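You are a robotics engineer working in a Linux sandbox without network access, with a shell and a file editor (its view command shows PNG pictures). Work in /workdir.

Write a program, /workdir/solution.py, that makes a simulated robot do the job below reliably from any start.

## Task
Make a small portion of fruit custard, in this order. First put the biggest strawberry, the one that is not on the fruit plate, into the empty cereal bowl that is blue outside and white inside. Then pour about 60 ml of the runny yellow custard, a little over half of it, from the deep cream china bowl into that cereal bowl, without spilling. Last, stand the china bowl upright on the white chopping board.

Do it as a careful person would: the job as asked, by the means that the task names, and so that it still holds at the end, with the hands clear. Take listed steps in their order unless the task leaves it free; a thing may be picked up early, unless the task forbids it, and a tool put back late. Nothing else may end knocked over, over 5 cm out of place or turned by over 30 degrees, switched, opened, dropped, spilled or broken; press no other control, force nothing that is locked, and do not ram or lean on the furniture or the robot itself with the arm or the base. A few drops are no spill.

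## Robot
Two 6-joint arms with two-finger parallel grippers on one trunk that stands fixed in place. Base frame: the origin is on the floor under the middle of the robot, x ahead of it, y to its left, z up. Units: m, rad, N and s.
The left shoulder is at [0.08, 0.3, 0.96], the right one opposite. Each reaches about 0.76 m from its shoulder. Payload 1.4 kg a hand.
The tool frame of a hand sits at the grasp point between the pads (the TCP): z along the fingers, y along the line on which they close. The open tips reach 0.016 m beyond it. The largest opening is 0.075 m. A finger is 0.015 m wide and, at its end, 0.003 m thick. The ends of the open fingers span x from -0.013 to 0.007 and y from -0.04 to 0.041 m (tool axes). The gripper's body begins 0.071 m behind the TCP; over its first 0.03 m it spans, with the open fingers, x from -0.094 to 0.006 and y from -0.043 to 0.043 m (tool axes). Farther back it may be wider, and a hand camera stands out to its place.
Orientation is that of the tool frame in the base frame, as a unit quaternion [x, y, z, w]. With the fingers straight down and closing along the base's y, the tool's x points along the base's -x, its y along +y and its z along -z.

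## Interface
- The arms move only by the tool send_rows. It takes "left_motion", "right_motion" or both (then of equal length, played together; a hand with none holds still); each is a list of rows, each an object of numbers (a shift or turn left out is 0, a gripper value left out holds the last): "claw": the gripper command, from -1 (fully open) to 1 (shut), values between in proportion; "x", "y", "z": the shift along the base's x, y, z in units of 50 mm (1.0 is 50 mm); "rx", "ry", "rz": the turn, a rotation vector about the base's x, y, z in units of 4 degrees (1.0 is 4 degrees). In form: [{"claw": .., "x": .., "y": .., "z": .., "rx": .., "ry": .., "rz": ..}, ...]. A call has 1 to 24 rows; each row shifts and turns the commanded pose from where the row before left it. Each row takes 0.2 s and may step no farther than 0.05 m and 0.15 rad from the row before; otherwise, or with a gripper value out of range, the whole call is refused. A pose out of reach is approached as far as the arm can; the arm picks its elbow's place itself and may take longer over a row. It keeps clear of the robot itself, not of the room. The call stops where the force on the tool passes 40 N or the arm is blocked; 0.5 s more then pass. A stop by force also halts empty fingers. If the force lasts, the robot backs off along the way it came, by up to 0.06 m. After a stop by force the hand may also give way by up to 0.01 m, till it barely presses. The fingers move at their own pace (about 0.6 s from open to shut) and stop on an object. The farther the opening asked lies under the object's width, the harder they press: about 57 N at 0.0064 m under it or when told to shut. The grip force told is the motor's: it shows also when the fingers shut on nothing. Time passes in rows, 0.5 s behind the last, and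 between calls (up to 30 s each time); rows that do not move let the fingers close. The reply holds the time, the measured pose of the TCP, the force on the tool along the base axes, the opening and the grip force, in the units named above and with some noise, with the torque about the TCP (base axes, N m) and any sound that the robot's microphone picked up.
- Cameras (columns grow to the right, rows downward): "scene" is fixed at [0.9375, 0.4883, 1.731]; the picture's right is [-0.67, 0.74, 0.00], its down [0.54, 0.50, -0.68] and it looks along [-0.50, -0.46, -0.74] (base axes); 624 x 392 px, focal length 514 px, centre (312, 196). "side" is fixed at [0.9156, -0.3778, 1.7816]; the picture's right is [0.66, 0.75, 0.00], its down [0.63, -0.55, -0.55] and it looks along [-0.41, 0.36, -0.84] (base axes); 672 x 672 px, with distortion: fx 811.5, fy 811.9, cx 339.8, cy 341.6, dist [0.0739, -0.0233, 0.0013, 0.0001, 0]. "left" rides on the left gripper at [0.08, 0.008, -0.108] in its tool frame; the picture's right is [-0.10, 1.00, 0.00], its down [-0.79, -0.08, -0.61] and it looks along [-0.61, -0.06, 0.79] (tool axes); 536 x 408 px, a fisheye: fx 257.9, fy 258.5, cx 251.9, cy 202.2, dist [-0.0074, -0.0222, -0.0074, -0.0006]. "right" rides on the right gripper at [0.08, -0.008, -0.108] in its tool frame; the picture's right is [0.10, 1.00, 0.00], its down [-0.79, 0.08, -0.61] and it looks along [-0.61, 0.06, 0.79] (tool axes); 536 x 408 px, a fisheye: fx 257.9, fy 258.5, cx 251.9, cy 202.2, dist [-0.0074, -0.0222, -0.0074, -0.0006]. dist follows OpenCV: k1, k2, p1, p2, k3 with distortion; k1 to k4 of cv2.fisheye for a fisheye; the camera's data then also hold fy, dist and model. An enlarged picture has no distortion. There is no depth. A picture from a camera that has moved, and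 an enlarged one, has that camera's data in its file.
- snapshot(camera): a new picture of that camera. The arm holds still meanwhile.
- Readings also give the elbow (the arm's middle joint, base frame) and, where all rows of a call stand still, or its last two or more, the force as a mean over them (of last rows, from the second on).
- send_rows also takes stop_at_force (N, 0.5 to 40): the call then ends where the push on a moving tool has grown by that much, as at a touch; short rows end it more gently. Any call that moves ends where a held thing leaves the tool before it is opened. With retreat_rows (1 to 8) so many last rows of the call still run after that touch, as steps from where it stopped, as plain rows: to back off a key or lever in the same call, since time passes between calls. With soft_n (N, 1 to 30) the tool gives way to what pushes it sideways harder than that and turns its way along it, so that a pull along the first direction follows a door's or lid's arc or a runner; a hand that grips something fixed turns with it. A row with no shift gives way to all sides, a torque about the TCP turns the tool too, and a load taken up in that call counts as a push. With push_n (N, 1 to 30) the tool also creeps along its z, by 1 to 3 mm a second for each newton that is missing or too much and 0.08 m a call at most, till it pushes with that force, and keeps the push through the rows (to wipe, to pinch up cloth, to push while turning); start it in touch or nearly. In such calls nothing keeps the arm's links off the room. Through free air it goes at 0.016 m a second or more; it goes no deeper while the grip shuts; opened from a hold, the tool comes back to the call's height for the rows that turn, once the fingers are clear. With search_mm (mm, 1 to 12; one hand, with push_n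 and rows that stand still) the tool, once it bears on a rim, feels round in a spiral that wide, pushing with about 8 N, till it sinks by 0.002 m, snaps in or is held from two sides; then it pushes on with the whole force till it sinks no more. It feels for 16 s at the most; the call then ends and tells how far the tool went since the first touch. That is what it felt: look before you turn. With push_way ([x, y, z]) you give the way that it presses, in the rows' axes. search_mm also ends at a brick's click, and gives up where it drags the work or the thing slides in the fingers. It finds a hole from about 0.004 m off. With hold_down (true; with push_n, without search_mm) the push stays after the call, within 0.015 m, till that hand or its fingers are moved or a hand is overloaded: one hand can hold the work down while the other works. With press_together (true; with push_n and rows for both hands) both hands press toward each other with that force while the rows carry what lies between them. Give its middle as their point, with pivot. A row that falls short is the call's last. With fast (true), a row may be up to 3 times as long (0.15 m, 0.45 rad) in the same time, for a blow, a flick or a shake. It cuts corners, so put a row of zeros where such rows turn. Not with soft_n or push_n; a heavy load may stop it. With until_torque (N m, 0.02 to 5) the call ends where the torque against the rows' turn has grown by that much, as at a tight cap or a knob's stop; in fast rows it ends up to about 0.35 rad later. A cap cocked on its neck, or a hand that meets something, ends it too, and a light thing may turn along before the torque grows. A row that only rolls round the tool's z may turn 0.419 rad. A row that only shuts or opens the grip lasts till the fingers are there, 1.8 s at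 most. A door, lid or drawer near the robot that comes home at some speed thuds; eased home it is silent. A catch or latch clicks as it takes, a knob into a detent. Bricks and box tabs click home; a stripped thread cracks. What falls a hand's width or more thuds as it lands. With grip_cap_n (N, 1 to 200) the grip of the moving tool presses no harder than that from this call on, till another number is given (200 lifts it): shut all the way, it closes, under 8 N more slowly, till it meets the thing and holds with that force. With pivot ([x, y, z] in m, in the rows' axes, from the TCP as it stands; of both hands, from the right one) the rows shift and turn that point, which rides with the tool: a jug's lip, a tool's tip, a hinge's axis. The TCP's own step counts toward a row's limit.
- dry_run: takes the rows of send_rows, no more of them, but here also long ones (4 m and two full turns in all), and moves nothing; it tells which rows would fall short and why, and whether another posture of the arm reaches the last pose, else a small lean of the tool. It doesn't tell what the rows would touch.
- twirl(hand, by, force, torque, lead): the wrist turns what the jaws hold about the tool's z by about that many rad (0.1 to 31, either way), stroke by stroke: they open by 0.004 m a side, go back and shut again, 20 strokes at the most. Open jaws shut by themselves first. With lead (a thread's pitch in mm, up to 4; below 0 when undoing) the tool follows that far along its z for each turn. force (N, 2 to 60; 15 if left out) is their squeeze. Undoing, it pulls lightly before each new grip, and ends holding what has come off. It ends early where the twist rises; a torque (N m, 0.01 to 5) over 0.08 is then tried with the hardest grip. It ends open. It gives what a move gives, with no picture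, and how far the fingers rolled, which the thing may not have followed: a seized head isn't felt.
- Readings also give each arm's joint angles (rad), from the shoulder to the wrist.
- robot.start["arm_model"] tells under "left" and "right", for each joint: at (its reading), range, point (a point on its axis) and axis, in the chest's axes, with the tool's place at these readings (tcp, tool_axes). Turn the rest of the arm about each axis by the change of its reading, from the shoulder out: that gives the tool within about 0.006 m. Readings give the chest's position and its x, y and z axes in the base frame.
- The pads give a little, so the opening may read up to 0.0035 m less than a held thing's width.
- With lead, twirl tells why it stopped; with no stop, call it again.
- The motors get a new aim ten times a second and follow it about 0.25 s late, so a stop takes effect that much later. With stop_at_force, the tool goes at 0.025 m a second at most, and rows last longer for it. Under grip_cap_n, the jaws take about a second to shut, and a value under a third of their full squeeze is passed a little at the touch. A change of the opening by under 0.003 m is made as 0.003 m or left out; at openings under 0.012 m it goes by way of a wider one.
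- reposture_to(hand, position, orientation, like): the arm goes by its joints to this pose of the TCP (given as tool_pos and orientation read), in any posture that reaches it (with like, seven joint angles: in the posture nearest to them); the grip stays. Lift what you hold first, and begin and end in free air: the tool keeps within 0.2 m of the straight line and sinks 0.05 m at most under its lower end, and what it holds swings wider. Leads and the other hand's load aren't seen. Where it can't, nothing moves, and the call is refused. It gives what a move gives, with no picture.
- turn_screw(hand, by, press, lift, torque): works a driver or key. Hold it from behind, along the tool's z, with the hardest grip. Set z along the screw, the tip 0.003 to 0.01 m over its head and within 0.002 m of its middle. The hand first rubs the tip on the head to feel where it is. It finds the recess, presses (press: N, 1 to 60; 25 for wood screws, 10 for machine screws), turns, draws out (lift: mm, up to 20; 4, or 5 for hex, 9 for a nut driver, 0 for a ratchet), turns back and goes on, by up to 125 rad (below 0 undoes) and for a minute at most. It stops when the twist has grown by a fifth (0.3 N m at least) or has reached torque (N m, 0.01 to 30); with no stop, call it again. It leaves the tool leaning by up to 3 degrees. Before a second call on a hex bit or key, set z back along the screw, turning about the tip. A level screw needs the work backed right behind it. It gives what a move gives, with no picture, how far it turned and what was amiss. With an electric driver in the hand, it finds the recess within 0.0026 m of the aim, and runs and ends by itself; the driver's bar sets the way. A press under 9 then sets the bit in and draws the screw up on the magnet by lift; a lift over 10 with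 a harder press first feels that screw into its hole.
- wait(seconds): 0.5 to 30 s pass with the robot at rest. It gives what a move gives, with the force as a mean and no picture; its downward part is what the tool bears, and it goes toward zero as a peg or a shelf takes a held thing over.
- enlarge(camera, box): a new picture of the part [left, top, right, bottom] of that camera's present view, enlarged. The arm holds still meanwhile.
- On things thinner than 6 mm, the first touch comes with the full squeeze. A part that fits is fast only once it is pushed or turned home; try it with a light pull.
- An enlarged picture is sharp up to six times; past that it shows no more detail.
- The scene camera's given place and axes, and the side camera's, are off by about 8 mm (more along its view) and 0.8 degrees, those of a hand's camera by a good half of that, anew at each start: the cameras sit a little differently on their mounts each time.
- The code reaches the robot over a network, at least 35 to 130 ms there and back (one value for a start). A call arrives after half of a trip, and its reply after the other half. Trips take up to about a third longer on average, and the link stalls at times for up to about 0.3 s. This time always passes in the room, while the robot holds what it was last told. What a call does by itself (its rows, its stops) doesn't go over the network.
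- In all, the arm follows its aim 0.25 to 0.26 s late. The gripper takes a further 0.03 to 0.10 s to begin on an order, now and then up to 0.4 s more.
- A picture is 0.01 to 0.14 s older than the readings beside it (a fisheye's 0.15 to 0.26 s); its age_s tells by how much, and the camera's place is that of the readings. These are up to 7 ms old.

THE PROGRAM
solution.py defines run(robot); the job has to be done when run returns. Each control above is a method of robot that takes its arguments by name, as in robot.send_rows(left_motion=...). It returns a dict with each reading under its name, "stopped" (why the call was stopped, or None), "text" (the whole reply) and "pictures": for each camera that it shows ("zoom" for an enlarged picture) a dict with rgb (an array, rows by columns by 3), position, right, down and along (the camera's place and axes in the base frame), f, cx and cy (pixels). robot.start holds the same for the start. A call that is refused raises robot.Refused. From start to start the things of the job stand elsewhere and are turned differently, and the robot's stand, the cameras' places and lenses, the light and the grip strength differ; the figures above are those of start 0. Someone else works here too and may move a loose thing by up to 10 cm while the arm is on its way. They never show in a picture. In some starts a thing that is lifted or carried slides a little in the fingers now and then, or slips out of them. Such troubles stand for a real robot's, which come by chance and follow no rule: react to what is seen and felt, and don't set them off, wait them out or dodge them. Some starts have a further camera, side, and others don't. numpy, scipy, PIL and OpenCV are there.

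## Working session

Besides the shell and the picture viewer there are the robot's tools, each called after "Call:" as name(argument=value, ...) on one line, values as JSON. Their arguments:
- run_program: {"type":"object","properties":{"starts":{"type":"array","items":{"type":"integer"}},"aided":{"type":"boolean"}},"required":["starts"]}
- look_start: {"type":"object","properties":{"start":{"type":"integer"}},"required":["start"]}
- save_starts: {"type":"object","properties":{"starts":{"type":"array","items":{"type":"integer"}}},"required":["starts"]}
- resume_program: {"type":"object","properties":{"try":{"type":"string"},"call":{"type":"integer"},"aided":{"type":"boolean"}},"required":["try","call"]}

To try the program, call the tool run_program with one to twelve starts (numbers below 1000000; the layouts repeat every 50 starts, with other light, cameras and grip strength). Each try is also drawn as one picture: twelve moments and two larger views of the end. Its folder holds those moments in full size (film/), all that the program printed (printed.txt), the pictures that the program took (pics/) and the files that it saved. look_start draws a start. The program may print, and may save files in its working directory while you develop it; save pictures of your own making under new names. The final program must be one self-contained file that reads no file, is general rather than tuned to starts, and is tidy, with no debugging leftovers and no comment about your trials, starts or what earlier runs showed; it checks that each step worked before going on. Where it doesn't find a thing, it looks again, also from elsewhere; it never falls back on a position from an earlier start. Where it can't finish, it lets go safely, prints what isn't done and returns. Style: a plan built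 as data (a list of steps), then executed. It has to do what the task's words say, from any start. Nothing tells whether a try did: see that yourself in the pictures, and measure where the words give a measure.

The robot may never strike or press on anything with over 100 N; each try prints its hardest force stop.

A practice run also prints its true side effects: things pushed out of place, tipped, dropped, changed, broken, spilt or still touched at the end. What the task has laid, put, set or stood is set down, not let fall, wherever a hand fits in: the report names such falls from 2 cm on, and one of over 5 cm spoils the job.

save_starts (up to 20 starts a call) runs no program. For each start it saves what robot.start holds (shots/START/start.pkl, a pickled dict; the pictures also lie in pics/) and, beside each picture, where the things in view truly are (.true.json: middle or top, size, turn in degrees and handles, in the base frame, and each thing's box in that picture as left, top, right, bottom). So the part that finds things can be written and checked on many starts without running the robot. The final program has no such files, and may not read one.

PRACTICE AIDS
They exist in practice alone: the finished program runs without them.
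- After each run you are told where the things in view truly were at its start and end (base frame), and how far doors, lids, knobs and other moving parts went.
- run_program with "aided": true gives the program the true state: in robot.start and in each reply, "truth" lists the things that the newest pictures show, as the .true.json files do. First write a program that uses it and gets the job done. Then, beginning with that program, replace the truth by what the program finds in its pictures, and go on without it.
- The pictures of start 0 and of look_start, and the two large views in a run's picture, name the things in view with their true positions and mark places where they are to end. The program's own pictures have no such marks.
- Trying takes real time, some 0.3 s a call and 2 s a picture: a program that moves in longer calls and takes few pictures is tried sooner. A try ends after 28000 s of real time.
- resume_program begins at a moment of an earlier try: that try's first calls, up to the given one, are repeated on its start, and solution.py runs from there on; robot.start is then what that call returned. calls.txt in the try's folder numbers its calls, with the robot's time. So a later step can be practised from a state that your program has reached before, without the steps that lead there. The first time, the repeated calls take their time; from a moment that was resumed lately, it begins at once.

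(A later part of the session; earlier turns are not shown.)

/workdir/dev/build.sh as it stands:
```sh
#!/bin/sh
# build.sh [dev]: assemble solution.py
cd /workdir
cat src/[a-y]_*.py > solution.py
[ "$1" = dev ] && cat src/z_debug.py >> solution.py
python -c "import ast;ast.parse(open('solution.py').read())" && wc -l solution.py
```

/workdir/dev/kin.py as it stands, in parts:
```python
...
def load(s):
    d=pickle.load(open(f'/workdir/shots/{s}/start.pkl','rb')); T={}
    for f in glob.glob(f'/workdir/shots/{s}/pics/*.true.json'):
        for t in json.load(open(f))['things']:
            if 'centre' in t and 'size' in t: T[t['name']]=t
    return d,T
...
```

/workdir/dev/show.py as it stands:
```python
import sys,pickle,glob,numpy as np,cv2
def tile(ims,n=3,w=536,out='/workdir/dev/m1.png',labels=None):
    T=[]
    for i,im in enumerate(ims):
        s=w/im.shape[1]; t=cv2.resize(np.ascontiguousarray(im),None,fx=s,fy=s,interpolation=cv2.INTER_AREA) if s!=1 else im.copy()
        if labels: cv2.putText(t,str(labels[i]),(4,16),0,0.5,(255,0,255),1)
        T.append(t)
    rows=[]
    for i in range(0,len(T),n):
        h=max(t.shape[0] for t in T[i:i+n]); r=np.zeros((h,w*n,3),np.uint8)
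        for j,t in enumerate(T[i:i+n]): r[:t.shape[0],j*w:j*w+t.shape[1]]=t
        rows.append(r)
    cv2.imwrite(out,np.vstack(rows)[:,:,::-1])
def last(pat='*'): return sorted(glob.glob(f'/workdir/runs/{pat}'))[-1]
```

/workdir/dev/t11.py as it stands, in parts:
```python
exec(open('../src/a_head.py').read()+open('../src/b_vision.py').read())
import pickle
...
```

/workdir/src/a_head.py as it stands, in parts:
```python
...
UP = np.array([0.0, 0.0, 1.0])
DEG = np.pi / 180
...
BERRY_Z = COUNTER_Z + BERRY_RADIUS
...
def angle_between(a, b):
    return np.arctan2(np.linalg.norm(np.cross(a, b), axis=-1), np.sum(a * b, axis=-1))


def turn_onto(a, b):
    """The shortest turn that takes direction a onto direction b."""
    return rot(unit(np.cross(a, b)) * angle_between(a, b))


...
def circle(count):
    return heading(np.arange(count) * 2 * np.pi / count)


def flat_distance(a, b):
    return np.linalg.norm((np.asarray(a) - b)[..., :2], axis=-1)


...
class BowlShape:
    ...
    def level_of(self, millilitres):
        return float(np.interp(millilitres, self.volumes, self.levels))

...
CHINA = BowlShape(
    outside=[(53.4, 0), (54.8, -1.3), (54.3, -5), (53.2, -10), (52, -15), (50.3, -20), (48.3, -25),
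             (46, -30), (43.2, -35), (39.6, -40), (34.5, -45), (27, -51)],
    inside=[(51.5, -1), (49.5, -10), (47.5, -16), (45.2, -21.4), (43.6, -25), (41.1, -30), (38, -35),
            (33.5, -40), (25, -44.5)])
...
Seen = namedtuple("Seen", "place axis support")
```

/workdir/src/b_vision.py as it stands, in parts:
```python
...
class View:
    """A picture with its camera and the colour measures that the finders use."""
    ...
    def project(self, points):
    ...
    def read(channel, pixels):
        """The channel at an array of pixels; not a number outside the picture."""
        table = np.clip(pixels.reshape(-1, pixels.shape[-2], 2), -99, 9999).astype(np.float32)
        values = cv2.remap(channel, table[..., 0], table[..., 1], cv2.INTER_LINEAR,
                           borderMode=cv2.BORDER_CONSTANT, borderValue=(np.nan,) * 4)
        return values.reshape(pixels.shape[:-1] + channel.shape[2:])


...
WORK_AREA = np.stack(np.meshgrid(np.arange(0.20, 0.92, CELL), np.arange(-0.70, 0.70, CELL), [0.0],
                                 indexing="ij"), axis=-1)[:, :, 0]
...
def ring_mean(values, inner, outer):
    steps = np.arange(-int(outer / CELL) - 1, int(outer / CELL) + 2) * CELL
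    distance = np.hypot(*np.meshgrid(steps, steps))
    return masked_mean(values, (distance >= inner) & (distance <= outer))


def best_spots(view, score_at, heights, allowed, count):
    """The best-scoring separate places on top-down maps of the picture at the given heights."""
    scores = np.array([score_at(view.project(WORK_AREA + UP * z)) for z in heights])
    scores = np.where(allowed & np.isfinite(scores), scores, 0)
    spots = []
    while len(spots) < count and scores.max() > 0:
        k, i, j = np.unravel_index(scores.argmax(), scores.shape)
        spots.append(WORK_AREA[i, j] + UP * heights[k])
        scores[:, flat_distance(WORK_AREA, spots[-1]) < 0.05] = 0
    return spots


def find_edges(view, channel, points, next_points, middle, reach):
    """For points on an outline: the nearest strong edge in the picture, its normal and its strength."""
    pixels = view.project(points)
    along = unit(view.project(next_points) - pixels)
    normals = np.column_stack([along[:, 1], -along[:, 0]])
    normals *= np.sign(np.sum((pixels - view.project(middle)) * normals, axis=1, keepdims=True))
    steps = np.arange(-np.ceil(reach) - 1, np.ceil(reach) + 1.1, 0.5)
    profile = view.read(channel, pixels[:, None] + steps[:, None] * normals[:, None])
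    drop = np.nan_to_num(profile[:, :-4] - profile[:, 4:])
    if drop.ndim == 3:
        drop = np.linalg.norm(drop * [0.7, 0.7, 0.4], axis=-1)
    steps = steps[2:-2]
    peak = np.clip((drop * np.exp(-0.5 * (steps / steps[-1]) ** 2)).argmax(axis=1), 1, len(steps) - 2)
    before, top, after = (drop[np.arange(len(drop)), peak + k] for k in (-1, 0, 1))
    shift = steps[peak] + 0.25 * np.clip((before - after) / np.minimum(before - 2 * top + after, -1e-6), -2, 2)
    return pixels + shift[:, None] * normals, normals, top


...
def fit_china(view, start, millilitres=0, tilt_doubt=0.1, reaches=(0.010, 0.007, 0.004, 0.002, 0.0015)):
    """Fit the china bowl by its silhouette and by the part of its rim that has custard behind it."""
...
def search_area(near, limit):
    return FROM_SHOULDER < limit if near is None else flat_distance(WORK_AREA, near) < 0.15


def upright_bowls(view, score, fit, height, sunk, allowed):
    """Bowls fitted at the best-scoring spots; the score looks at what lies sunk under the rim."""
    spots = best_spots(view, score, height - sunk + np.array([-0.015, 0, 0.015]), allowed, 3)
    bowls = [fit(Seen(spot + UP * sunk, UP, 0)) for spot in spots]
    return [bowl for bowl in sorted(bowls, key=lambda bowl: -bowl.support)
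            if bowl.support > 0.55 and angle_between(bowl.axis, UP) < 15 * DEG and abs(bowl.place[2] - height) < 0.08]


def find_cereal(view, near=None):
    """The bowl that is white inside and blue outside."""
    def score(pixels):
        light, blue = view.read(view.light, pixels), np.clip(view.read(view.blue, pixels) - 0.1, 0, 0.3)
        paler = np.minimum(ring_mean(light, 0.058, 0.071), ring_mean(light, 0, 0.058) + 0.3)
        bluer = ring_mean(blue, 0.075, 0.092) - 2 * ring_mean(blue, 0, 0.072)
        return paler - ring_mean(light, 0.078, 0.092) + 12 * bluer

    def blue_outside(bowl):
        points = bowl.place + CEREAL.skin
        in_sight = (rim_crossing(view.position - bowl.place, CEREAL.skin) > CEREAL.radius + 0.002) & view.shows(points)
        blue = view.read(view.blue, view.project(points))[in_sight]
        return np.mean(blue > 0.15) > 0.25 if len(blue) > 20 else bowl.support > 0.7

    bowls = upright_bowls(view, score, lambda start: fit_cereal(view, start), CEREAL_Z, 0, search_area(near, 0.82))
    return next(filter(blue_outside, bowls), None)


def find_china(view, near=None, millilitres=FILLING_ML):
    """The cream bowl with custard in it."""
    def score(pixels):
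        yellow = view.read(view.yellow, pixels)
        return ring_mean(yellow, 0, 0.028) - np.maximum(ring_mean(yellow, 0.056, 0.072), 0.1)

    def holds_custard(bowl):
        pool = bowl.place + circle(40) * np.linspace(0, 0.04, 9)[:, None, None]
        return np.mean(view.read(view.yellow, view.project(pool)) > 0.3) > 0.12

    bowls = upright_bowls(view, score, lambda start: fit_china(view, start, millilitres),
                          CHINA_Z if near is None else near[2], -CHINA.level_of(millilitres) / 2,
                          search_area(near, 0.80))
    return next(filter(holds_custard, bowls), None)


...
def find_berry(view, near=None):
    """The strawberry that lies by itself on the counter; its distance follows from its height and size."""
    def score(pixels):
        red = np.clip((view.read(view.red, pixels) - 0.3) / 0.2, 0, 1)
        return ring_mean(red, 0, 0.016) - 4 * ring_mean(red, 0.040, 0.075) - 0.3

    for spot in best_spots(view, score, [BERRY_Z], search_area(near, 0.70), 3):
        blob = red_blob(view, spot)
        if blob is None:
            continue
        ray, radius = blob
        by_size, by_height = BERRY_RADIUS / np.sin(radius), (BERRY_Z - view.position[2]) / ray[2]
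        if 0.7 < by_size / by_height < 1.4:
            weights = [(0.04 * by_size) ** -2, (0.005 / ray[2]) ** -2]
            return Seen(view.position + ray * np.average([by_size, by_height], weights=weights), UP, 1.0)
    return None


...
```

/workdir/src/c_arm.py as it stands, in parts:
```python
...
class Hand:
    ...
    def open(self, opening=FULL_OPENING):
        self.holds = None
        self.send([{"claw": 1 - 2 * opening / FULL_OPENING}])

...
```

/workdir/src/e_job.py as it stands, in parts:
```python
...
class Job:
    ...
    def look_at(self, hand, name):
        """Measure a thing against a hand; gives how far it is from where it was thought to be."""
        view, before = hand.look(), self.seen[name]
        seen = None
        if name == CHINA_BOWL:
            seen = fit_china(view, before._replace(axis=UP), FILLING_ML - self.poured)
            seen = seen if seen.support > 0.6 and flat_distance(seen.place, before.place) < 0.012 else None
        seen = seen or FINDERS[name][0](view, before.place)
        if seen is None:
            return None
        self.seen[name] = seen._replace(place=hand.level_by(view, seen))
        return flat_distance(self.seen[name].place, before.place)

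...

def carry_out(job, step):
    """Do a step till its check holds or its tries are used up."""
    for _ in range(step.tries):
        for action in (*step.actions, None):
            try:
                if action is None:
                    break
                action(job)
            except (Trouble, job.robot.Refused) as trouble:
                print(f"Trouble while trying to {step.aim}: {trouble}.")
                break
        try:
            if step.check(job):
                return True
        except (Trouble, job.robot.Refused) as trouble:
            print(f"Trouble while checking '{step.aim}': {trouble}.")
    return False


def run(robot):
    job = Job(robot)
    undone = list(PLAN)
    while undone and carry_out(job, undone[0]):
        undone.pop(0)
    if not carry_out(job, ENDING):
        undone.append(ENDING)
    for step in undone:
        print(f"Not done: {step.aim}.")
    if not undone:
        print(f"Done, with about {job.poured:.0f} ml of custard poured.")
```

View /workdir/dev/m1.png

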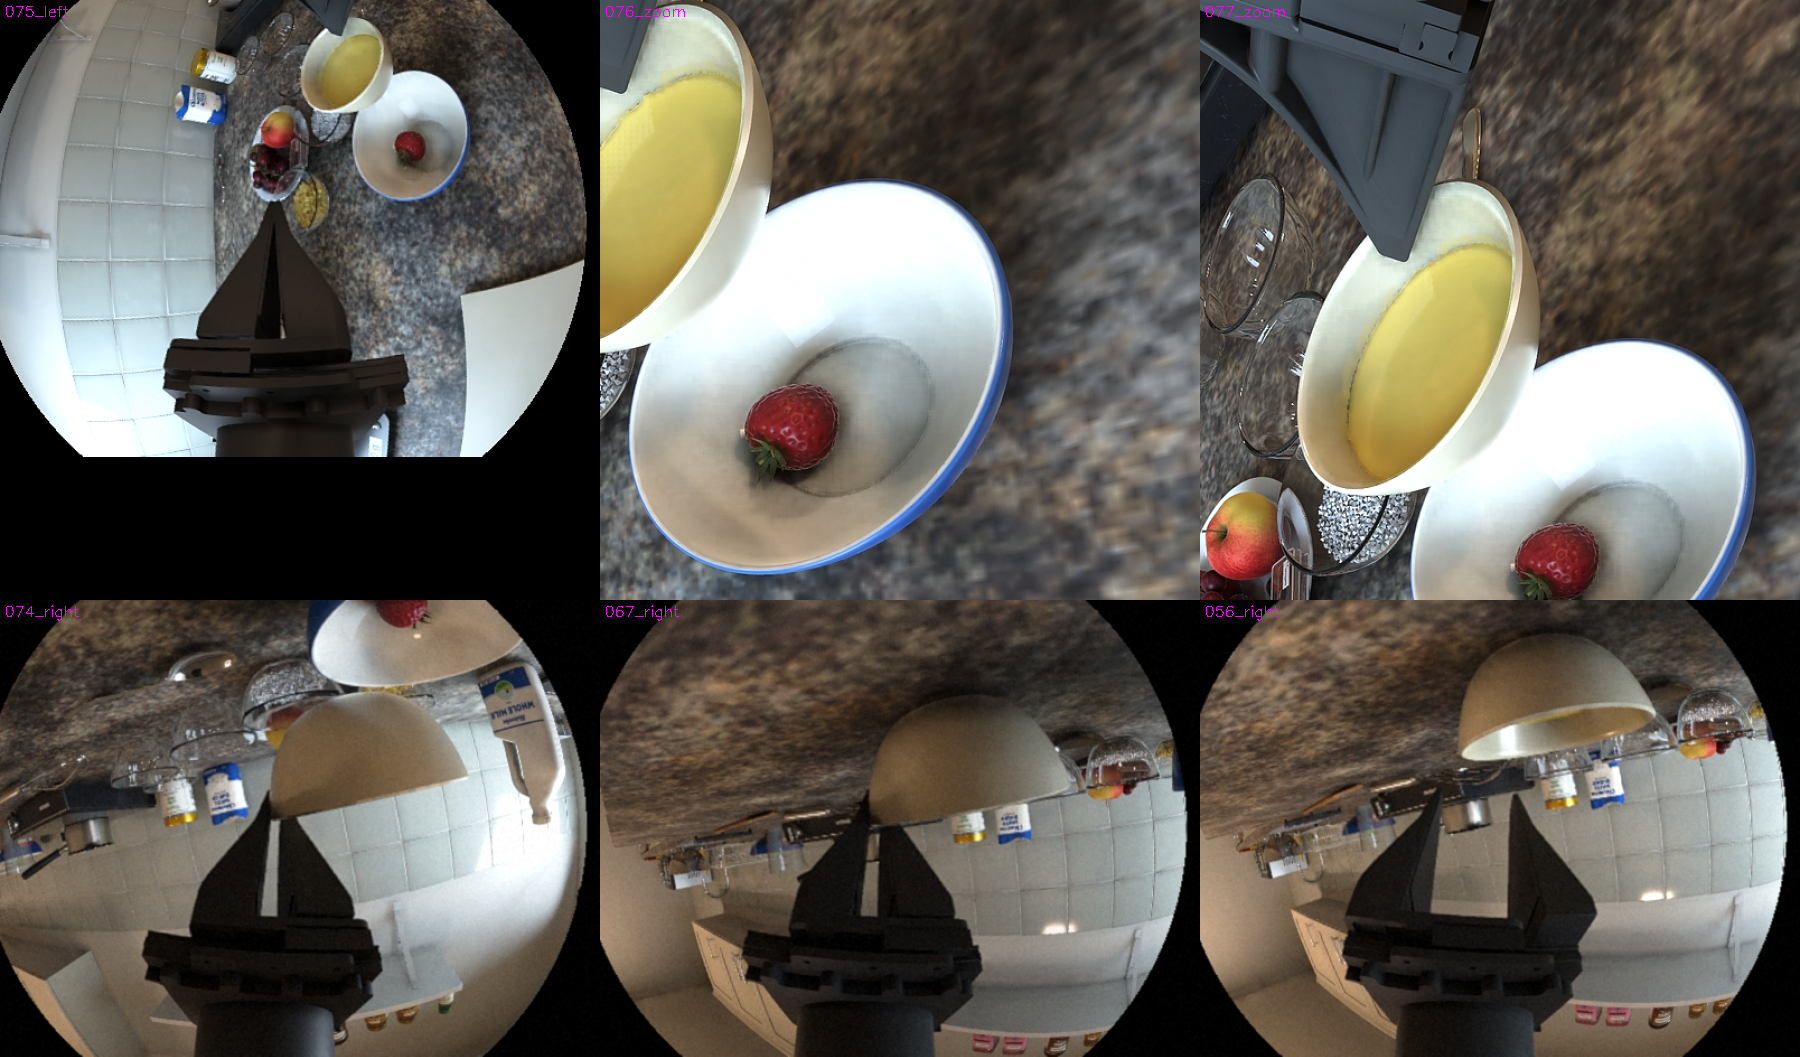

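```bash
cd /workdir; cat > dev/rec.py <<'EOF'
import sys,pickle,glob,numpy as np,cv2,importlib.util,types
sys.path.insert(0,'/workdir/dev')
from show import tile,last
np.set_printoptions(suppress=True,linewidth=200,precision=3)
def sol():
    src=''.join(open(f).read() for f in sorted(glob.glob('/workdir/src/[a-y]_*.py')))
    m=types.ModuleType('S'); exec(compile(src,'S','exec'),m.__dict__); return m
S=sol()
def recs(run):
    R,ims=pickle.load(open(last(run)+'/rec.pkl','rb'))
    for r in R:
        r['rgb']=lambda r=r: cv2.imdecode(ims[r['pic']['tag']],1)
        r['view']=lambda r=r: S.View(dict(r['pic'],rgb=r['rgb']()))
    return R
def draw(im,view,pts,col=(255,0,0)):
    for p in view.project(pts.reshape(-1,3)):
        if np.all(np.abs(p)<5000): cv2.circle(im,(int(p[0]*16),int(p[1]*16)),10,col,-1,cv2.LINE_AA,4)
    return im
def drawbowl(im,view,shape,b,col=(255,0,0),skin=False):
    A=S.turn_onto(S.UP,b.axis)
    return draw(im,view,b.place+(shape.skin if skin else S.circle(90)*shape.outside[0,0])@A.T,col)
EOF
cat > dev/t20.py <<'EOF'
from rec import *
R=recs('008*')
r=[r for r in R if r['f']=='find_china' and r['out'] is None][0]
v=r['view'](); near,ml=r['args']; print(near,ml,r['truth'],v.position,v.focal,v.size)
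im=r['rgb']().copy()
def score(pixels):
    yellow = v.read(v.yellow, pixels)
    return S.ring_mean(yellow, 0, 0.028) - np.maximum(S.ring_mean(yellow, 0.056, 0.072), 0.1)
sunk=-S.CHINA.level_of(ml)/2
spots=S.best_spots(v,score,near[2]-sunk+np.array([-0.015,0,0.015]),S.search_area(near,.8),3)
print(spots,sunk)
for s in spots[:1]+[near-S.UP*sunk]:
    st=S.Seen(s+S.UP*sunk,S.UP,0); b=S.fit_china(v,st,ml); print(st.place,b)
    drawbowl(im,v,S.CHINA,st,(0,0,255)); drawbowl(im,v,S.CHINA,b)
tile([im],1,900)
EOF
cd dev; python t20.py
```

```text
[ 0.638 -0.205  1.06 ] 110.0 (array([ 0.637, -0.206,  1.025]), 1) [ 0.485 -0.026  1.256] [552.3 552.3] [536 536]
[array([ 0.656, -0.208,  1.034]), array([ 0.608, -0.192,  1.064]), array([ 0.62 , -0.244,  1.034])] 0.010526524219458926
[ 0.656 -0.208  1.045] Seen(place=array([ 0.649, -0.197,  1.064]), axis=array([0.178, 0.227, 0.957]), support=np.float64(0.3194444444444444))
[ 0.638 -0.205  1.06 ] Seen(place=array([ 0.631, -0.206,  1.071]), axis=array([-0.025,  0.015,  1.   ]), support=np.float64(0.7708333333333334))
```

View /workdir/dev/m1.png

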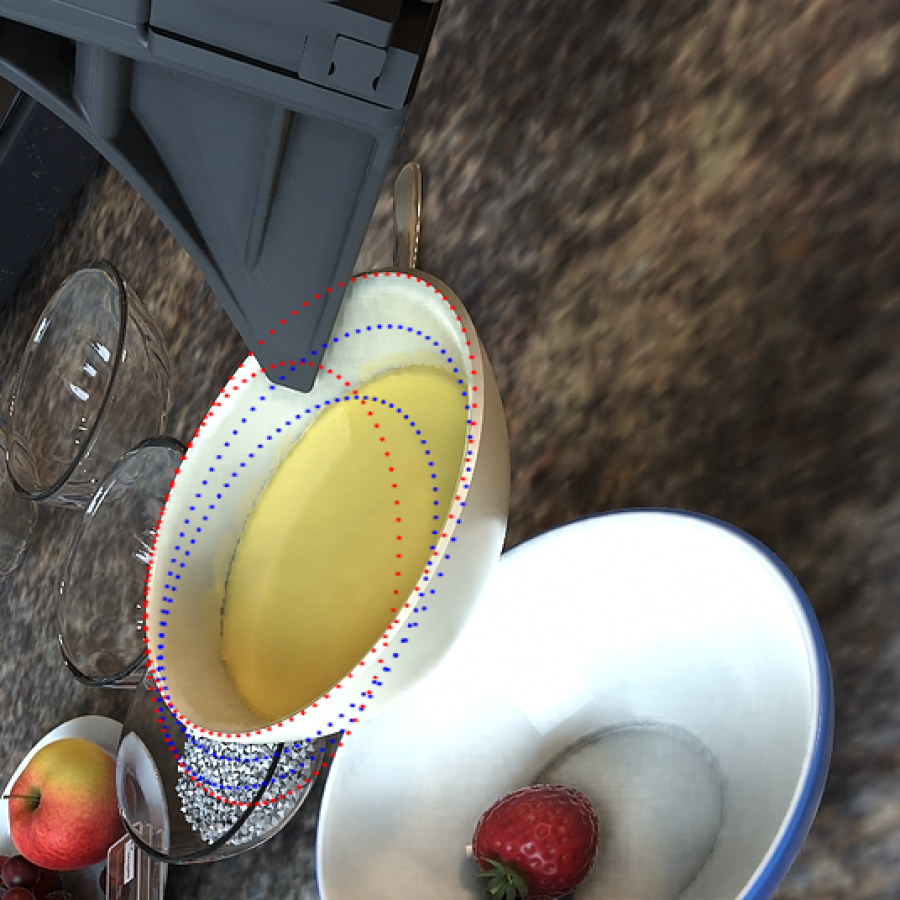

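```bash
cd /workdir; python - <<'EOF'
import re
p='src/b_vision.py'; s=open(p).read()
old=s[s.index('def upright_bowls'):s.index('def find_cereal')]
new='''def upright_bowls(view, score, fit, height, sunk, near):
    """Bowls fitted at the best-scoring spots and at the place expected; the score looks at what lies sunk under the rim."""
    starts = [spot + UP * sunk for z in height - sunk + np.array([-0.015, 0, 0.015])
              for spot in best_spots(view, score, z, search_area(near, 0.82), 2)]
    bowls = [fit(Seen(start, UP, 0)) for start in starts + ([] if near is None else [near])]
    return [bowl for bowl in sorted(bowls, key=lambda bowl: -bowl.support)
            if bowl.support > 0.55 and angle_between(bowl.axis, UP) < 15 * DEG and abs(bowl.place[2] - height) < 0.08]


'''
s=s.replace(old,new)
old=s[s.index('def best_spots'):s.index('def find_edges')]
new='''def best_spots(view, score_at, height, allowed, count):
    """The best-scoring separate places on a top-down map of the picture at that height."""
    scores = score_at(view.project(WORK_AREA + UP * height))
    scores = np.where(allowed & np.isfinite(scores), scores, 0)
    spots = []
    while len(spots) < count and scores.max() > 0:
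        spots.append(WORK_AREA[np.unravel_index(scores.argmax(), scores.shape)] + UP * height)
        scores[flat_distance(WORK_AREA, spots[-1]) < 0.05] = 0
    return spots


'''
s=s.replace(old,new)
s=s.replace("CEREAL_Z, 0, search_area(near, 0.82))","CEREAL_Z, 0, near)")
s=s.replace("""-CHINA.level_of(millilitres) / 2,
                          search_area(near, 0.80))""","-CHINA.level_of(millilitres) / 2, near)")
s=s.replace("best_spots(view, score, [BERRY_Z],","best_spots(view, score, BERRY_Z,")
s=s.replace("else None\n\n\n\ndef fingertip","else None\n\n\ndef fingertip")
open(p,'w').write(s)

p='src/e_job.py'; s=open(p).read()
old=s[s.index('def carry_out'):s.index('def run(')]
new='''def attempt(job, step, action):
    """Run an action or a check; None where it meets trouble."""
    try:
        return action(job) is not False
    except (Trouble, job.robot.Refused) as trouble:
        print(f"Trouble while trying to {step.aim}: {trouble}.")
        return False


def carry_out(job, step):
    """Do a step till its check holds or its tries are used up."""
    for _ in range(step.tries):
        for action in step.actions:
            if not attempt(job, step, action):
                break
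        if attempt(job, step, lambda job: bool(step.check(job))):
            return True
    return False


'''
s=s.replace(old,new)
open(p,'w').write(s)
EOF
cat > dev/t21.py <<'EOF'
from rec import *
import time
R=recs('008*')
for r in R:
    if r['f'] in('find_china','find_cereal'):
        t=time.time(); o=getattr(S,r['f'])(r['view'](),*r['args']); print(r['f'],r['pic']['tag'],o and (o.place,o.axis,round(o.support,2)),r['out'] and round(r['out'][2],2),'%.1fs'%(time.time()-t))
EOF
cd dev; python t21.py; cd ..; dev/build.sh dev
```

```text
find_cereal 001_scene (array([ 0.625, -0.147,  0.985]), array([-0.026, -0.027,  0.999]), np.float64(1.0)) 1.0 0.3s
find_cereal 002_side (array([ 0.621, -0.157,  0.967]), array([0.013, 0.021, 1.   ]), np.float64(1.0)) 1.0 0.4s
find_china 001_scene (array([ 0.572, -0.378,  0.976]), array([ 0.009, -0.005,  1.   ]), np.float64(1.0)) 1.0 0.3s
find_china 002_side (array([ 0.571, -0.386,  0.953]), array([0.011, 0.009, 1.   ]), np.float64(0.88)) 0.88 0.3s
find_cereal 019_right (array([ 0.627, -0.144,  0.978]), array([-0.039, -0.061,  0.997]), np.float64(0.84)) 0.83 0.3s
find_cereal 031_left (array([ 0.62 , -0.158,  1.001]), array([-0.015,  0.068,  0.998]), np.float64(1.0)) 1.0 0.2s
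find_china 034_scene (array([ 0.572, -0.378,  0.976]), array([ 0.007, -0.002,  1.   ]), np.float64(1.0)) 1.0 0.3s
find_china 035_side (array([ 0.572, -0.386,  0.953]), array([0.008, 0.01 , 1.   ]), np.float64(0.86)) 0.86 0.4s
find_cereal 056_left (array([ 0.617, -0.145,  0.991]), array([-0.003, -0.005,  1.   ]), np.float64(1.0)) 1.0 0.3s
find_cereal 061_left (array([ 0.617, -0.146,  0.991]), array([-0.002, -0.004,  1.   ]), np.float64(0.87)) 0.87 0.3s
find_china 063_left (array([ 0.631, -0.206,  1.071]), array([-0.025,  0.015,  1.   ]), np.float64(0.77)) None 0.4s
find_cereal 064_left (array([ 0.616, -0.147,  0.992]), array([ 0., -0.,  1.]), np.float64(0.85)) 0.85 0.3s
find_cereal 068_left (array([ 0.616, -0.146,  0.992]), array([0.001, 0.002, 1.   ]), np.float64(0.84)) 0.84 0.3s
find_china 070_left (array([ 0.626, -0.203,  1.072]), array([-0.015, -0.021,  1.   ]), np.float64(0.77)) None 0.4s
find_cereal 071_left (array([ 0.617, -0.146,  0.992]), array([ 0., -0.,  1.]), np.float64(0.84)) 0.84 0.3s
find_cereal 075_left (array([ 0.617, -0.146,  0.992]), array([ 0.   , -0.001,  1.   ]), np.float64(0.84)) 0.84 0.3s
find_china 077_left (array([ 0.626, -0.207,  1.072]), array([-0.008, -0.022,  1.   ]), np.float64(0.77)) None 0.4s
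1326 solution.py
```

Call:
run_program(starts=[1,3,4], aided=true)

```text
start 1: the program did not end by itself; ended at 23 s after 15 calls; force stops 0; side effects: strawberry is still touched; picture: runs/009_start1/film.png
truly, at the start (base frame, m): big strawberry middle [0.46, -0.085, 0.918], turned -75.0 degrees; cereal bowl middle [0.623, -0.147, 0.934], turned 85.0 degrees; deep china bowl middle [0.572, -0.378, 0.926], turned 6.0 degrees; chopping board top [0.476, 0.165, 0.912], turned -81.0 degrees; chopping board middle [0.476, 0.165, 0.906], turned -81.0 degrees; top counter drawer middle [0.632, -0.3, 0.771], slid to 0.0 (shut 0.0, open 0.475); spoon middle [0.682, -0.365, 0.909], turned 85.0 degrees; baking cupboard door middle [0.434, 0.313, 0.506], turned to 0.0 degrees (shut 0.0, open 108.0); kitchen scale tare button middle [0.708, 0.239, 0.919], slid to -0.0 (shut 0.0, open 0.002); second counter drawer middle [0.632, -0.3, 0.629], slid to 0.0 (shut 0.0, open 0.475)
truly, at the end (base frame, m): big strawberry middle [0.459, -0.082, 1.009], turned -73.0 degrees; cereal bowl middle [0.623, -0.147, 0.934], turned 85.0 degrees; deep china bowl middle [0.572, -0.378, 0.926], turned 6.0 degrees; chopping board top [0.476, 0.165, 0.912], turned -81.0 degrees; chopping board middle [0.476, 0.165, 0.906], turned -81.0 degrees; spoon middle [0.682, -0.365, 0.909], turned 85.0 degrees; glass sugar bowl middle [0.77, -0.238, 0.926], turned -90.0 degrees; top counter drawer middle [0.632, -0.3, 0.771], slid to 0.0 (shut 0.0, open 0.475); smoked glass bowl middle [0.839, -0.108, 0.926], turned -90.0 degrees; baking cupboard door middle [0.434, 0.313, 0.506], turned to 0.0 degrees (shut 0.0, open 108.0); kitchen scale tare button middle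 [0.708, 0.239, 0.919], slid to -0.0 (shut 0.0, open 0.002); saffron box middle [0.846, -0.198, 0.925], turned -92.0 degrees; saffron box lid middle [0.847, -0.199, 0.93], turned -92.0 degrees; milk bottle middle [0.838, 0.118, 1.021], turned -24.0 degrees; grape middle [0.879, -0.162, 0.927], turned -90.0 degrees; grape middle [0.881, -0.181, 0.914], turned -90.0 degrees
truly, parts that move: top counter drawer slides from 0 (shut) to 475 (open) mm: 0 at the start, 0 to 0 on the way, 0 at the end; baking cupboard door turns from 0 (shut) to 108 (open) degrees: 0 at the start, 0 to 0 on the way, 0 at the end; kitchen scale tare button slides from 0 (shut) to 2 (open) mm: -0 at the start, -0 to -0 on the way, -0 at the end; second counter drawer slides from 0 (shut) to 475 (open) mm: 0 at the start, 0 to 0 on the way, 0 at the end

start 3: the program ran to its end; ended at 206 s after 125 calls; force stops 0; side effects: spilled 47 ml or g; something was spilt; picture: runs/009_start3/film.png
truly, at the start (base frame, m): big strawberry middle [0.428, -0.006, 0.918], turned 68.0 degrees; cereal bowl middle [0.612, -0.039, 0.934], turned -104.0 degrees; deep china bowl middle [0.554, -0.32, 0.926], turned 128.0 degrees; chopping board top [0.476, 0.314, 0.912], turned 98.0 degrees; chopping board middle [0.476, 0.314, 0.906], turned 98.0 degrees; top counter drawer middle [0.632, -0.25, 0.771], slid to 0.0 (shut 0.0, open 0.475); spoon middle [0.682, -0.315, 0.909], turned 85.0 degrees; kitchen scale tare button middle [0.708, 0.289, 0.919], slid to -0.0 (shut 0.0, open 0.002); baking cupboard door middle [0.434, 0.363, 0.506], turned to 0.0 degrees (shut 0.0, open 108.0); second counter drawer middle [0.632, -0.25, 0.629], slid to 0.0 (shut 0.0, open 0.475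)
truly, at the end (base frame, m): big strawberry middle [0.633, -0.034, 0.928], turned 79.0 degrees; cereal bowl middle [0.612, -0.039, 0.934], turned -104.0 degrees; deep china bowl middle [0.582, -0.301, 0.926], turned 121.0 degrees; chopping board top [0.476, 0.314, 0.912], turned 98.0 degrees; chopping board middle [0.476, 0.314, 0.906], turned 98.0 degrees; spoon middle [0.682, -0.315, 0.909], turned 85.0 degrees; top counter drawer middle [0.632, -0.25, 0.771], slid to 0.0 (shut 0.0, open 0.475); kitchen scale tare button middle [0.708, 0.289, 0.919], slid to -0.0 (shut 0.0, open 0.002)
truly, parts that move: top counter drawer slides from 0 (shut) to 475 (open) mm: 0 at the start, 0 to 0 on the way, 0 at the end; kitchen scale tare button slides from 0 (shut) to 2 (open) mm: -0 at the start, -0 to -0 on the way, -0 at the end; baking cupboard door turns from 0 (shut) to 108 (open) degrees: 0 at the start, 0 to 0 on the way, 0 at the end; second counter drawer slides from 0 (shut) to 475 (open) mm: 0 at the start, 0 to 0 on the way, 0 at the end
Trouble while trying to pour 60 ml of custard into the cereal bowl: the right arm was stopped: stopped in row 12 (right hand): the held thing left the tool; the commanded pose is now the measured one.
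Trouble while trying to pour 60 ml of custard into the cereal bowl: the right hand cannot reach the china bowl.
Trouble while trying to pour 60 ml of custard into the cereal bowl: the left hand does not see the china bowl.
Not done: pour 60 ml of custard into the cereal bowl.
Not done: stand the china bowl on the chopping board.

start 4: the program ran to its end; ended at 174 s after 127 calls; force stops 0; side effects: none; picture: runs/009_start4/film.png
truly, at the start (base frame, m): big strawberry middle [0.422, -0.009, 0.918], turned -34.0 degrees; cereal bowl middle [0.592, -0.145, 0.934], turned -90.0 degrees; deep china bowl middle [0.495, -0.332, 0.926], turned 149.0 degrees; chopping board top [0.492, 0.227, 0.912], turned 69.0 degrees; chopping board middle [0.492, 0.227, 0.906], turned 69.0 degrees; top counter drawer middle [0.632, -0.3, 0.771], slid to 0.0 (shut 0.0, open 0.475); spoon middle [0.682, -0.365, 0.909], turned 85.0 degrees; baking cupboard door middle [0.434, 0.313, 0.506], turned to 0.0 degrees (shut 0.0, open 108.0); kitchen scale tare button middle [0.708, 0.239, 0.919], slid to -0.0 (shut 0.0, open 0.002); second counter drawer middle [0.632, -0.3, 0.629], slid to 0.0 (shut 0.0, open 0.475)
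truly, at the end (base frame, m): big strawberry middle [0.609, -0.141, 0.926], turned -17.0 degrees; cereal bowl middle [0.592, -0.145, 0.934], turned -90.0 degrees; deep china bowl middle [0.498, 0.175, 0.938], turned -163.0 degrees; chopping board top [0.492, 0.227, 0.912], turned 69.0 degrees; chopping board middle [0.492, 0.227, 0.906], turned 69.0 degrees; spoon middle [0.682, -0.365, 0.909], turned 85.0 degrees; top counter drawer middle [0.632, -0.3, 0.771], slid to 0.0 (shut 0.0, open 0.475); kitchen scale tare button middle [0.708, 0.239, 0.919], slid to -0.0 (shut 0.0, open 0.002)
truly, parts that move: top counter drawer slides from 0 (shut) to 475 (open) mm: 0 at the start, 0 to 0 on the way, 0 at the end; baking cupboard door turns from 0 (shut) to 108 (open) degrees: 0 at the start, 0 to 0 on the way, 0 at the end; kitchen scale tare button slides from 0 (shut) to 2 (open) mm: -0 at the start, -0 to -0 on the way, -0 at the end; second counter drawer slides from 0 (shut) to 475 (open) mm: 0 at the start, 0 to 0 on the way, 0 at the end
Trouble while trying to pour 60 ml of custard into the cereal bowl: the left hand does not see the china bowl.
Trouble while trying to pour 60 ml of custard into the cereal bowl: the left hand does not see the china bowl.
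Done, with about 59 ml of custard poured.
```

```bash
cd /workdir; tail -12 runs/009_start1/log.txt; cat runs/009_start1/printed.txt | tail; echo; sed -n '/STEP pour/,$p' runs/009_start3/log.txt | cut -c1-220
```

```text
   8.2   swing (calls 5-5) right at [458.3 -88.6 1012.4] dq [ 0.   -0.02  0.01  0.   -0.   -0.  ]
   9.0   settle (calls 6-6) right to [461.3 -88.1 1006.3] miss [0.4 0.8 -0.2] [0.2 0.1 0.2] elbow 0.92
   9.0      find_berry 007_right [460.8 -76.2 919.6] tilt 0.0 sup 1.00 err [0.8 8.8 1.6] truetilt 0
   9.0   level_by (calls 8-7) right lean [0. 0. 0.] place [460.8 -76.2 919.6]
   9.0     berry_grip_pose [459.6 -76.9 923.3] pitch 20 roll 3 rel [-1.2 -0.7 3.8]
  12.9   settle (calls 8-9) right to [459.6 -76.9 963.3] miss [1.9 -0.6 1.6] [ 0.2 -0.5  0. ] elbow 1.14
  12.9      find_berry 010_right [457.6 -78.5 919.1] tilt 0.0 sup 1.00 err [-2.4 6.5 1.1] truetilt 0
  12.9   level_by (calls 11-10) right lean [-0. -0. -0.] place [457.6 -78.5 919.1]
  12.9     berry_grip_pose [456.4 -79.2 922.8] pitch 20 roll 3 rel [-1.2 -0.7 3.8]
  14.7   settle (calls 11-11) right to [456.4 -79.2 962.8] miss [-1.8 1.2 -1.0] [-0.2  0.3 -0.1] elbow 1.17
  17.1   settle (calls 12-13) right to [456.4 -79.2 922.8] miss [-0.3 0.2 -0.3] [ 0.1 -0.   0.2] elbow 1.33
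  20.9   shut (calls 14-14) right at [456.2 -79.3 922.5] width 0.0365 force 6.6 TRUE big straw [459.0 -82.0 918.0] tilt 1 TRUE china [572.0 -378.0 926.0] tilt 0

  68.4 STEP pour 60 ml of custard into the cereal bowl call 39
  70.0   swing (calls 40-40) right at [275.1 -303.0 1010.6] dq [-0. -0.  0.  0. -0.  0.]
  70.0      find_china 041_scene [567.3 -300.1 948.6] tilt 0.5 sup 0.97 err [13.3 19.9 -2.4] truetilt 0
  70.0      find_china 042_side [565.4 -332.3 967.7] tilt 0.6 sup 0.99 err [11.4 -12.3 16.7] truetilt 0
  70.0   before open [275.1 -303.0 1010.6] w 0.0510  TRUE big straw [633.0 -34.0 928.0] tilt 16  TRUE china [554.0 -320.0 926.0] tilt 0  TRUE cereal bowl [612.0 -39.0 934.0] tilt 0
  72.2     china_grip_pose [538.3 -356.8 946.2] pitch 57 roll 16 rel [-25.4 -45.2 -4.8]
  75.1   swing (calls 44-44) right at [511.3 -352.0 1019.7] dq [ 0.   -0.01 -0.   -0.   -0.   -0.  ]
  76.0   settle (calls 45-45) right to [510.5 -353.5 1016.2] miss [0.8 0.1 -0.1] [ 0.2 -0.2 -0.1] elbow 2.00
  76.0      fit_china 046_right [553.0 -320.1 955.0] tilt 1.2 sup 0.90 err [-1.0 -0.1 4.0] truetilt 0
  76.0      find_china 046_right [553.0 -320.1 955.0] tilt 1.2 sup 0.90 err [-1.0 -0.1 4.0] truetilt 0
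  76.0   level_by (calls 47-46) right lean [-0.2  0.9 -0.3] place [554.2 -320.6 955.6]
  76.0     china_grip_pose [527.9 -365.3 950.8] pitch 57 roll 16 rel [-26.2 -44.7 -4.8]
  78.0   settle (calls 47-47) right to [524.5 -364.8 985.8] miss [-1.1 -0.8 0.4] [-0.3  0.1 -0.2] elbow 2.01
  78.0      fit_china 048_right [554.2 -321.1 955.2] tilt 0.2 sup 0.95 err [0.2 -1.1 4.2] truetilt 0
  78.0   level_by (calls 49-48) right lean [-0.1  0.9 -0.4] place [554.2 -321.3 955.0]
  78.0     china_grip_pose [528.0 -365.9 950.2] pitch 57 roll 16 rel [-26.3 -44.7 -4.8]
  79.1   settle (calls 49-49) right to [524.5 -365.4 985.2] miss [-0.6 -0.6 -0.9] [-0.4  0.2 -0.2] elbow 2.01
  81.6   settle (calls 50-51) right to [528.0 -365.9 950.2] miss [0.1 -0.4 -1.5] [-0.2  0.1  0.1] elbow 2.09
  83.8   shut (calls 52-52) right at [529.0 -365.5 949.2] width 0.0058 force 34.8 TRUE big straw [633.0 -34.0 928.0] tilt 16 TRUE china [556.0 -322.0 926.0] tilt 0
  86.2      fit_china 054_right [534.9 -321.1 957.8] tilt 8.2 sup 0.77 err [4.9 0.9 4.8] truetilt 6
  86.2   feel_china (calls 54-54) slid True grip [6.8 50.1 8.0] [-0.808  0.3   -0.506] w 0.0058
  88.7   settle (calls 55-55) right to [491.3 -360.8 1032.5] miss [2.6 -2.4 -1.0] [-0.7  0.8  0.1] elbow 2.02
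  88.7      find_cereal 056_left [600.1 -37.8 983.8] tilt 0.1 sup 1.00 err [-11.9 1.2 15.8] truetilt 0
  88.7   level_by (calls 57-56) left lean [-2.4 -1.  -1.7] place [599.8 -38.0 983.9]
  88.7      fit_cereal 057_left [600.3 -39.4 980.9] tilt 0.7 sup 0.96 err [-11.7 -0.4 12.9] truetilt 0
  93.6    ! call 58 stopped in row 12 (right hand): the held thing left the tool; the commanded pose is now the measured one ['stopped in row 12 (right hand): the held thing left the tool; the commanded pose is now the m
  93.6   X settle Trouble('the right arm was stopped: stopped in row 12 (right hand): the held thing left the tool; the commanded pose is now the measured one')
  93.6   X aim Trouble('the right arm was stopped: stopped in row 12 (right hand): the held thing left the tool; the commanded pose is now the measured one')
  96.4   swing (calls 59-59) right at [279.9 -300.8 1008.6] dq [ 0.01  0.01 -0.01 -0.01  0.    0.01]
  96.4      find_china 060_scene None
  96.4      find_china 061_side None
 101.6   swing (calls 62-62) left at [231.6 438.5 1008.5] dq [ 0.01  0.01 -0.01 -0.01 -0.01  0.01]
 103.5   swing (calls 63-63) right at [224.9 -442.0 1010.5] dq [ 0.    0.   -0.01  0.   -0.    0.  ]
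 103.5      find_china 064_scene None
 103.5      find_china 065_side None
 108.3   swing (calls 66-66) left at [528.1 108.5 1105.8] dq [ 0.   -0.03  0.01  0.01  0.01 -0.01]
 112.7   swing (calls 68-68) left at [280.9 293.9 1005.9] dq [ 0.02  0.02  0.   -0.02  0.01  0.04]
 112.7      find_china 067_left [861.9 284.9 979.4] tilt 8.0 sup 0.61 err [306.9 579.9 28.4] truetilt 0
 112.7   before open [224.5 -441.9 1010.3] w 0.0000  TRUE big straw [633.0 -34.0 928.0] tilt 16  TRUE china [555.0 -295.0 926.0] tilt 0  TRUE cereal bowl [612.0 -39.0 934.0] tilt 0
 116.0   swing (calls 70-70) right at [273.8 -302.6 1009.5] dq [-0.01 -0.01  0.01  0.   -0.01 -0.  ]
 116.0      find_china 071_scene None
 116.0      find_china 072_side None
 118.8   swing (calls 73-73) left at [224.4 442.2 1009.4] dq [-0.01  0.    0.   -0.    0.01 -0.02]
 120.6   swing (calls 74-74) right at [223.7 -439.5 1011.2] dq [ 0.01 -0.01 -0.    0.01  0.   -0.  ]
 120.6      find_china 075_scene None
 120.6      find_china 076_side None
 125.5   swing (calls 77-77) left at [521.7 121.1 1104.7] dq [-0.   -0.02  0.    0.01  0.01  0.  ]
 129.8   swing (calls 79-79) left at [280.4 293.3 1005.0] dq [ 0.02  0.02  0.   -0.01  0.    0.03]
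 129.8      find_china 078_left None
 134.5   swing (calls 80-80) left at [565.1 381.9 1107.8] dq [-0.   -0.01 -0.02  0.    0.01 -0.02]
 138.7   swing (calls 82-82) left at [277.5 297.0 1003.6] dq [ 0.01  0.02  0.01 -0.01  0.02  0.06]
 138.7      find_china 081_left None
 142.8   swing (calls 83-83) right at [520.1 -112.8 1082.3] dq [-0.   -0.02  0.02 -0.01  0.01 -0.01]
 146.0   swing (calls 85-85) right at [281.1 -298.7 1009.4] dq [ 0.01  0.02 -0.02  0.   -0.01  0.02]
 146.0      find_china 084_right [559.7 -285.9 958.5] tilt 1.9 sup 0.85 err [4.7 9.1 7.5] truetilt 0
 146.0   before open [281.1 -298.7 1009.4] w 0.0380  TRUE big straw [633.0 -34.0 928.0] tilt 16  TRUE china [555.0 -295.0 926.0] tilt 0  TRUE cereal bowl [612.0 -39.0 934.0] tilt 0
 147.3     china_grip_pose [540.7 -336.8 946.2] pitch 57 roll 16 rel [-23.5 -46.2 -4.8]
 150.2   swing (calls 87-87) right at [511.1 -332.7 1022.1] dq [ 0.   -0.01 -0.01  0.02 -0.01 -0.01]
 151.0   settle (calls 88-88) right to [512.8 -334.7 1016.2] miss [1.1 -1.3 -0.9] [-0.1 -0.3 -0.1] elbow 1.98
 151.0      fit_china 089_right [555.7 -294.9 955.1] tilt 0.0 sup 0.85 err [0.7 0.1 4.1] truetilt 0
 151.0   level_by (calls 90-89) right lean [-0.1  0.9 -0.4] place [555.7 -294.9 955.1]
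 151.0     china_grip_pose [531.8 -340.9 950.3] pitch 57 roll 16 rel [-23.9 -46.0 -4.8]
 152.7   settle (calls 90-90) right to [528.3 -340.6 985.3] miss [-1.7 0.7 0.3] [-0.1  0.1 -0. ] elbow 2.01
 152.7      fit_china 091_right [555.7 -295.6 955.2] tilt 0.2 sup 0.89 err [0.7 -0.6 4.2] truetilt 0
 152.7   level_by (calls 92-91) right lean [-0.3  0.8 -0.2] place [555.8 -295.5 955.4]
 152.7     china_grip_pose [531.9 -341.4 950.6] pitch 57 roll 16 rel [-23.9 -46.0 -4.8]
 154.6   settle (calls 92-93) right to [528.4 -341.1 985.6] miss [-0.6 -1.1 -2.4] [ 0.2  0.3 -0.4] elbow 2.01
 157.3   settle (calls 94-95) right to [531.9 -341.4 950.6] miss [-0.5 -1.0 -0.6] [-0.   0.   0.4] elbow 2.09
 159.6   shut (calls 96-96) right at [532.1 -341.4 949.9] width 0.0057 force 35.7 TRUE big straw [633.0 -34.0 928.0] tilt 16 TRUE china [557.0 -297.0 926.0] tilt 0
 162.0      fit_china 098_right [538.7 -297.1 960.1] tilt 6.0 sup 0.75 err [3.7 1.9 6.1] truetilt 6
 162.0   feel_china (calls 98-98) slid True grip [7.3 50.7 7.1] [-0.784  0.305 -0.541] w 0.0057
 164.4   settle (calls 99-99) right to [495.2 -338.2 1032.1] miss [3.5 -0.1 -1.4] [-1.   0.6  0.2] elbow 1.96
 165.7   shut (calls 100-100) left at [276.7 297.2 1003.3] width 0.0000 force 0.1 TRUE big straw [633.0 -34.0 928.0] tilt 16 TRUE china [523.0 -295.0 1004.0] tilt 1
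 170.1   swing (calls 101-101) left at [607.0 74.1 1173.4] dq [-0.    0.01 -0.03  0.02  0.01 -0.02]
 170.1      find_cereal 102_left [605.9 -40.5 995.7] tilt 2.8 sup 1.00 err [-6.1 -1.5 27.7] truetilt 0
 170.1   level_by (calls 103-102) left lean [-4.3 -1.2 -3.7] place [597.2 -41.3 996.5]
 170.1      fit_cereal 103_left [594.5 -41.6 986.6] tilt 2.3 sup 0.95 err [-17.5 -2.6 18.6] truetilt 0
 177.0   settle (calls 104-105) right to [622.3 -150.1 1060.6] miss [1.4 0.6 0.9] [-0.1 -0.2  0.1] elbow 1.16
 177.0      fit_china 106_right [626.3 -99.7 1062.7] tilt 4.1 sup 0.61 err [0.3 1.3 2.7] truetilt 1
 177.0   feel_china (calls 106-106) slid False grip [7.3 50.7 7.1] [-0.784  0.305 -0.541] w 0.0057
 177.0      find_cereal 107_left [593.2 -40.1 986.4] tilt 1.7 sup 0.87 err [-18.8 -1.1 18.4] truetilt 0
 177.0   level_by (calls 108-107) left lean [-3.  -0.4 -3. ] place [598.3 -42.3 987.5]
 177.0      fit_cereal 108_left [598.8 -43.6 985.4] tilt 1.2 sup 0.82 err [-13.2 -4.6 17.4] truetilt 0
 177.0      find_china 109_left None
 177.0   X aim Trouble('the left hand does not see the china bowl')
 177.0 STEP result False
 177.0 STEP clear the hands call 109
 186.8   settle (calls 111-113) right to [531.4 -342.4 980.0] miss [1.6 -0.1 0.1] [ 0.2 -0.2  0.1] elbow 2.01
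 194.6   touch_down (calls 114-120) z-h 8.2 TRUE china [578.0 -300.0 929.0] tilt 9
 194.6   before open [543.0 -343.2 958.2] w 0.0047  TRUE big straw [633.0 -34.0 928.0] tilt 16  TRUE china [578.0 -300.0 929.0] tilt 9  TRUE cereal bowl [612.0 -39.0 934.0] tilt 0
 197.7   settle (calls 122-122) right to [539.6 -342.9 993.3] miss [1.3 0.9 -4.1] [0.1 0.1 0.1] elbow 2.02
 201.9   swing (calls 124-124) right at [275.4 -305.0 1014.7] dq [-0.01 -0.01 -0.01  0.01  0.    0.01]
 206.2   swing (calls 125-125) left at [280.1 294.4 1003.3] dq [ 0.01  0.01  0.02 -0.03  0.    0.03]
 206.2 STEP result True
 206.2 cpu 26
```

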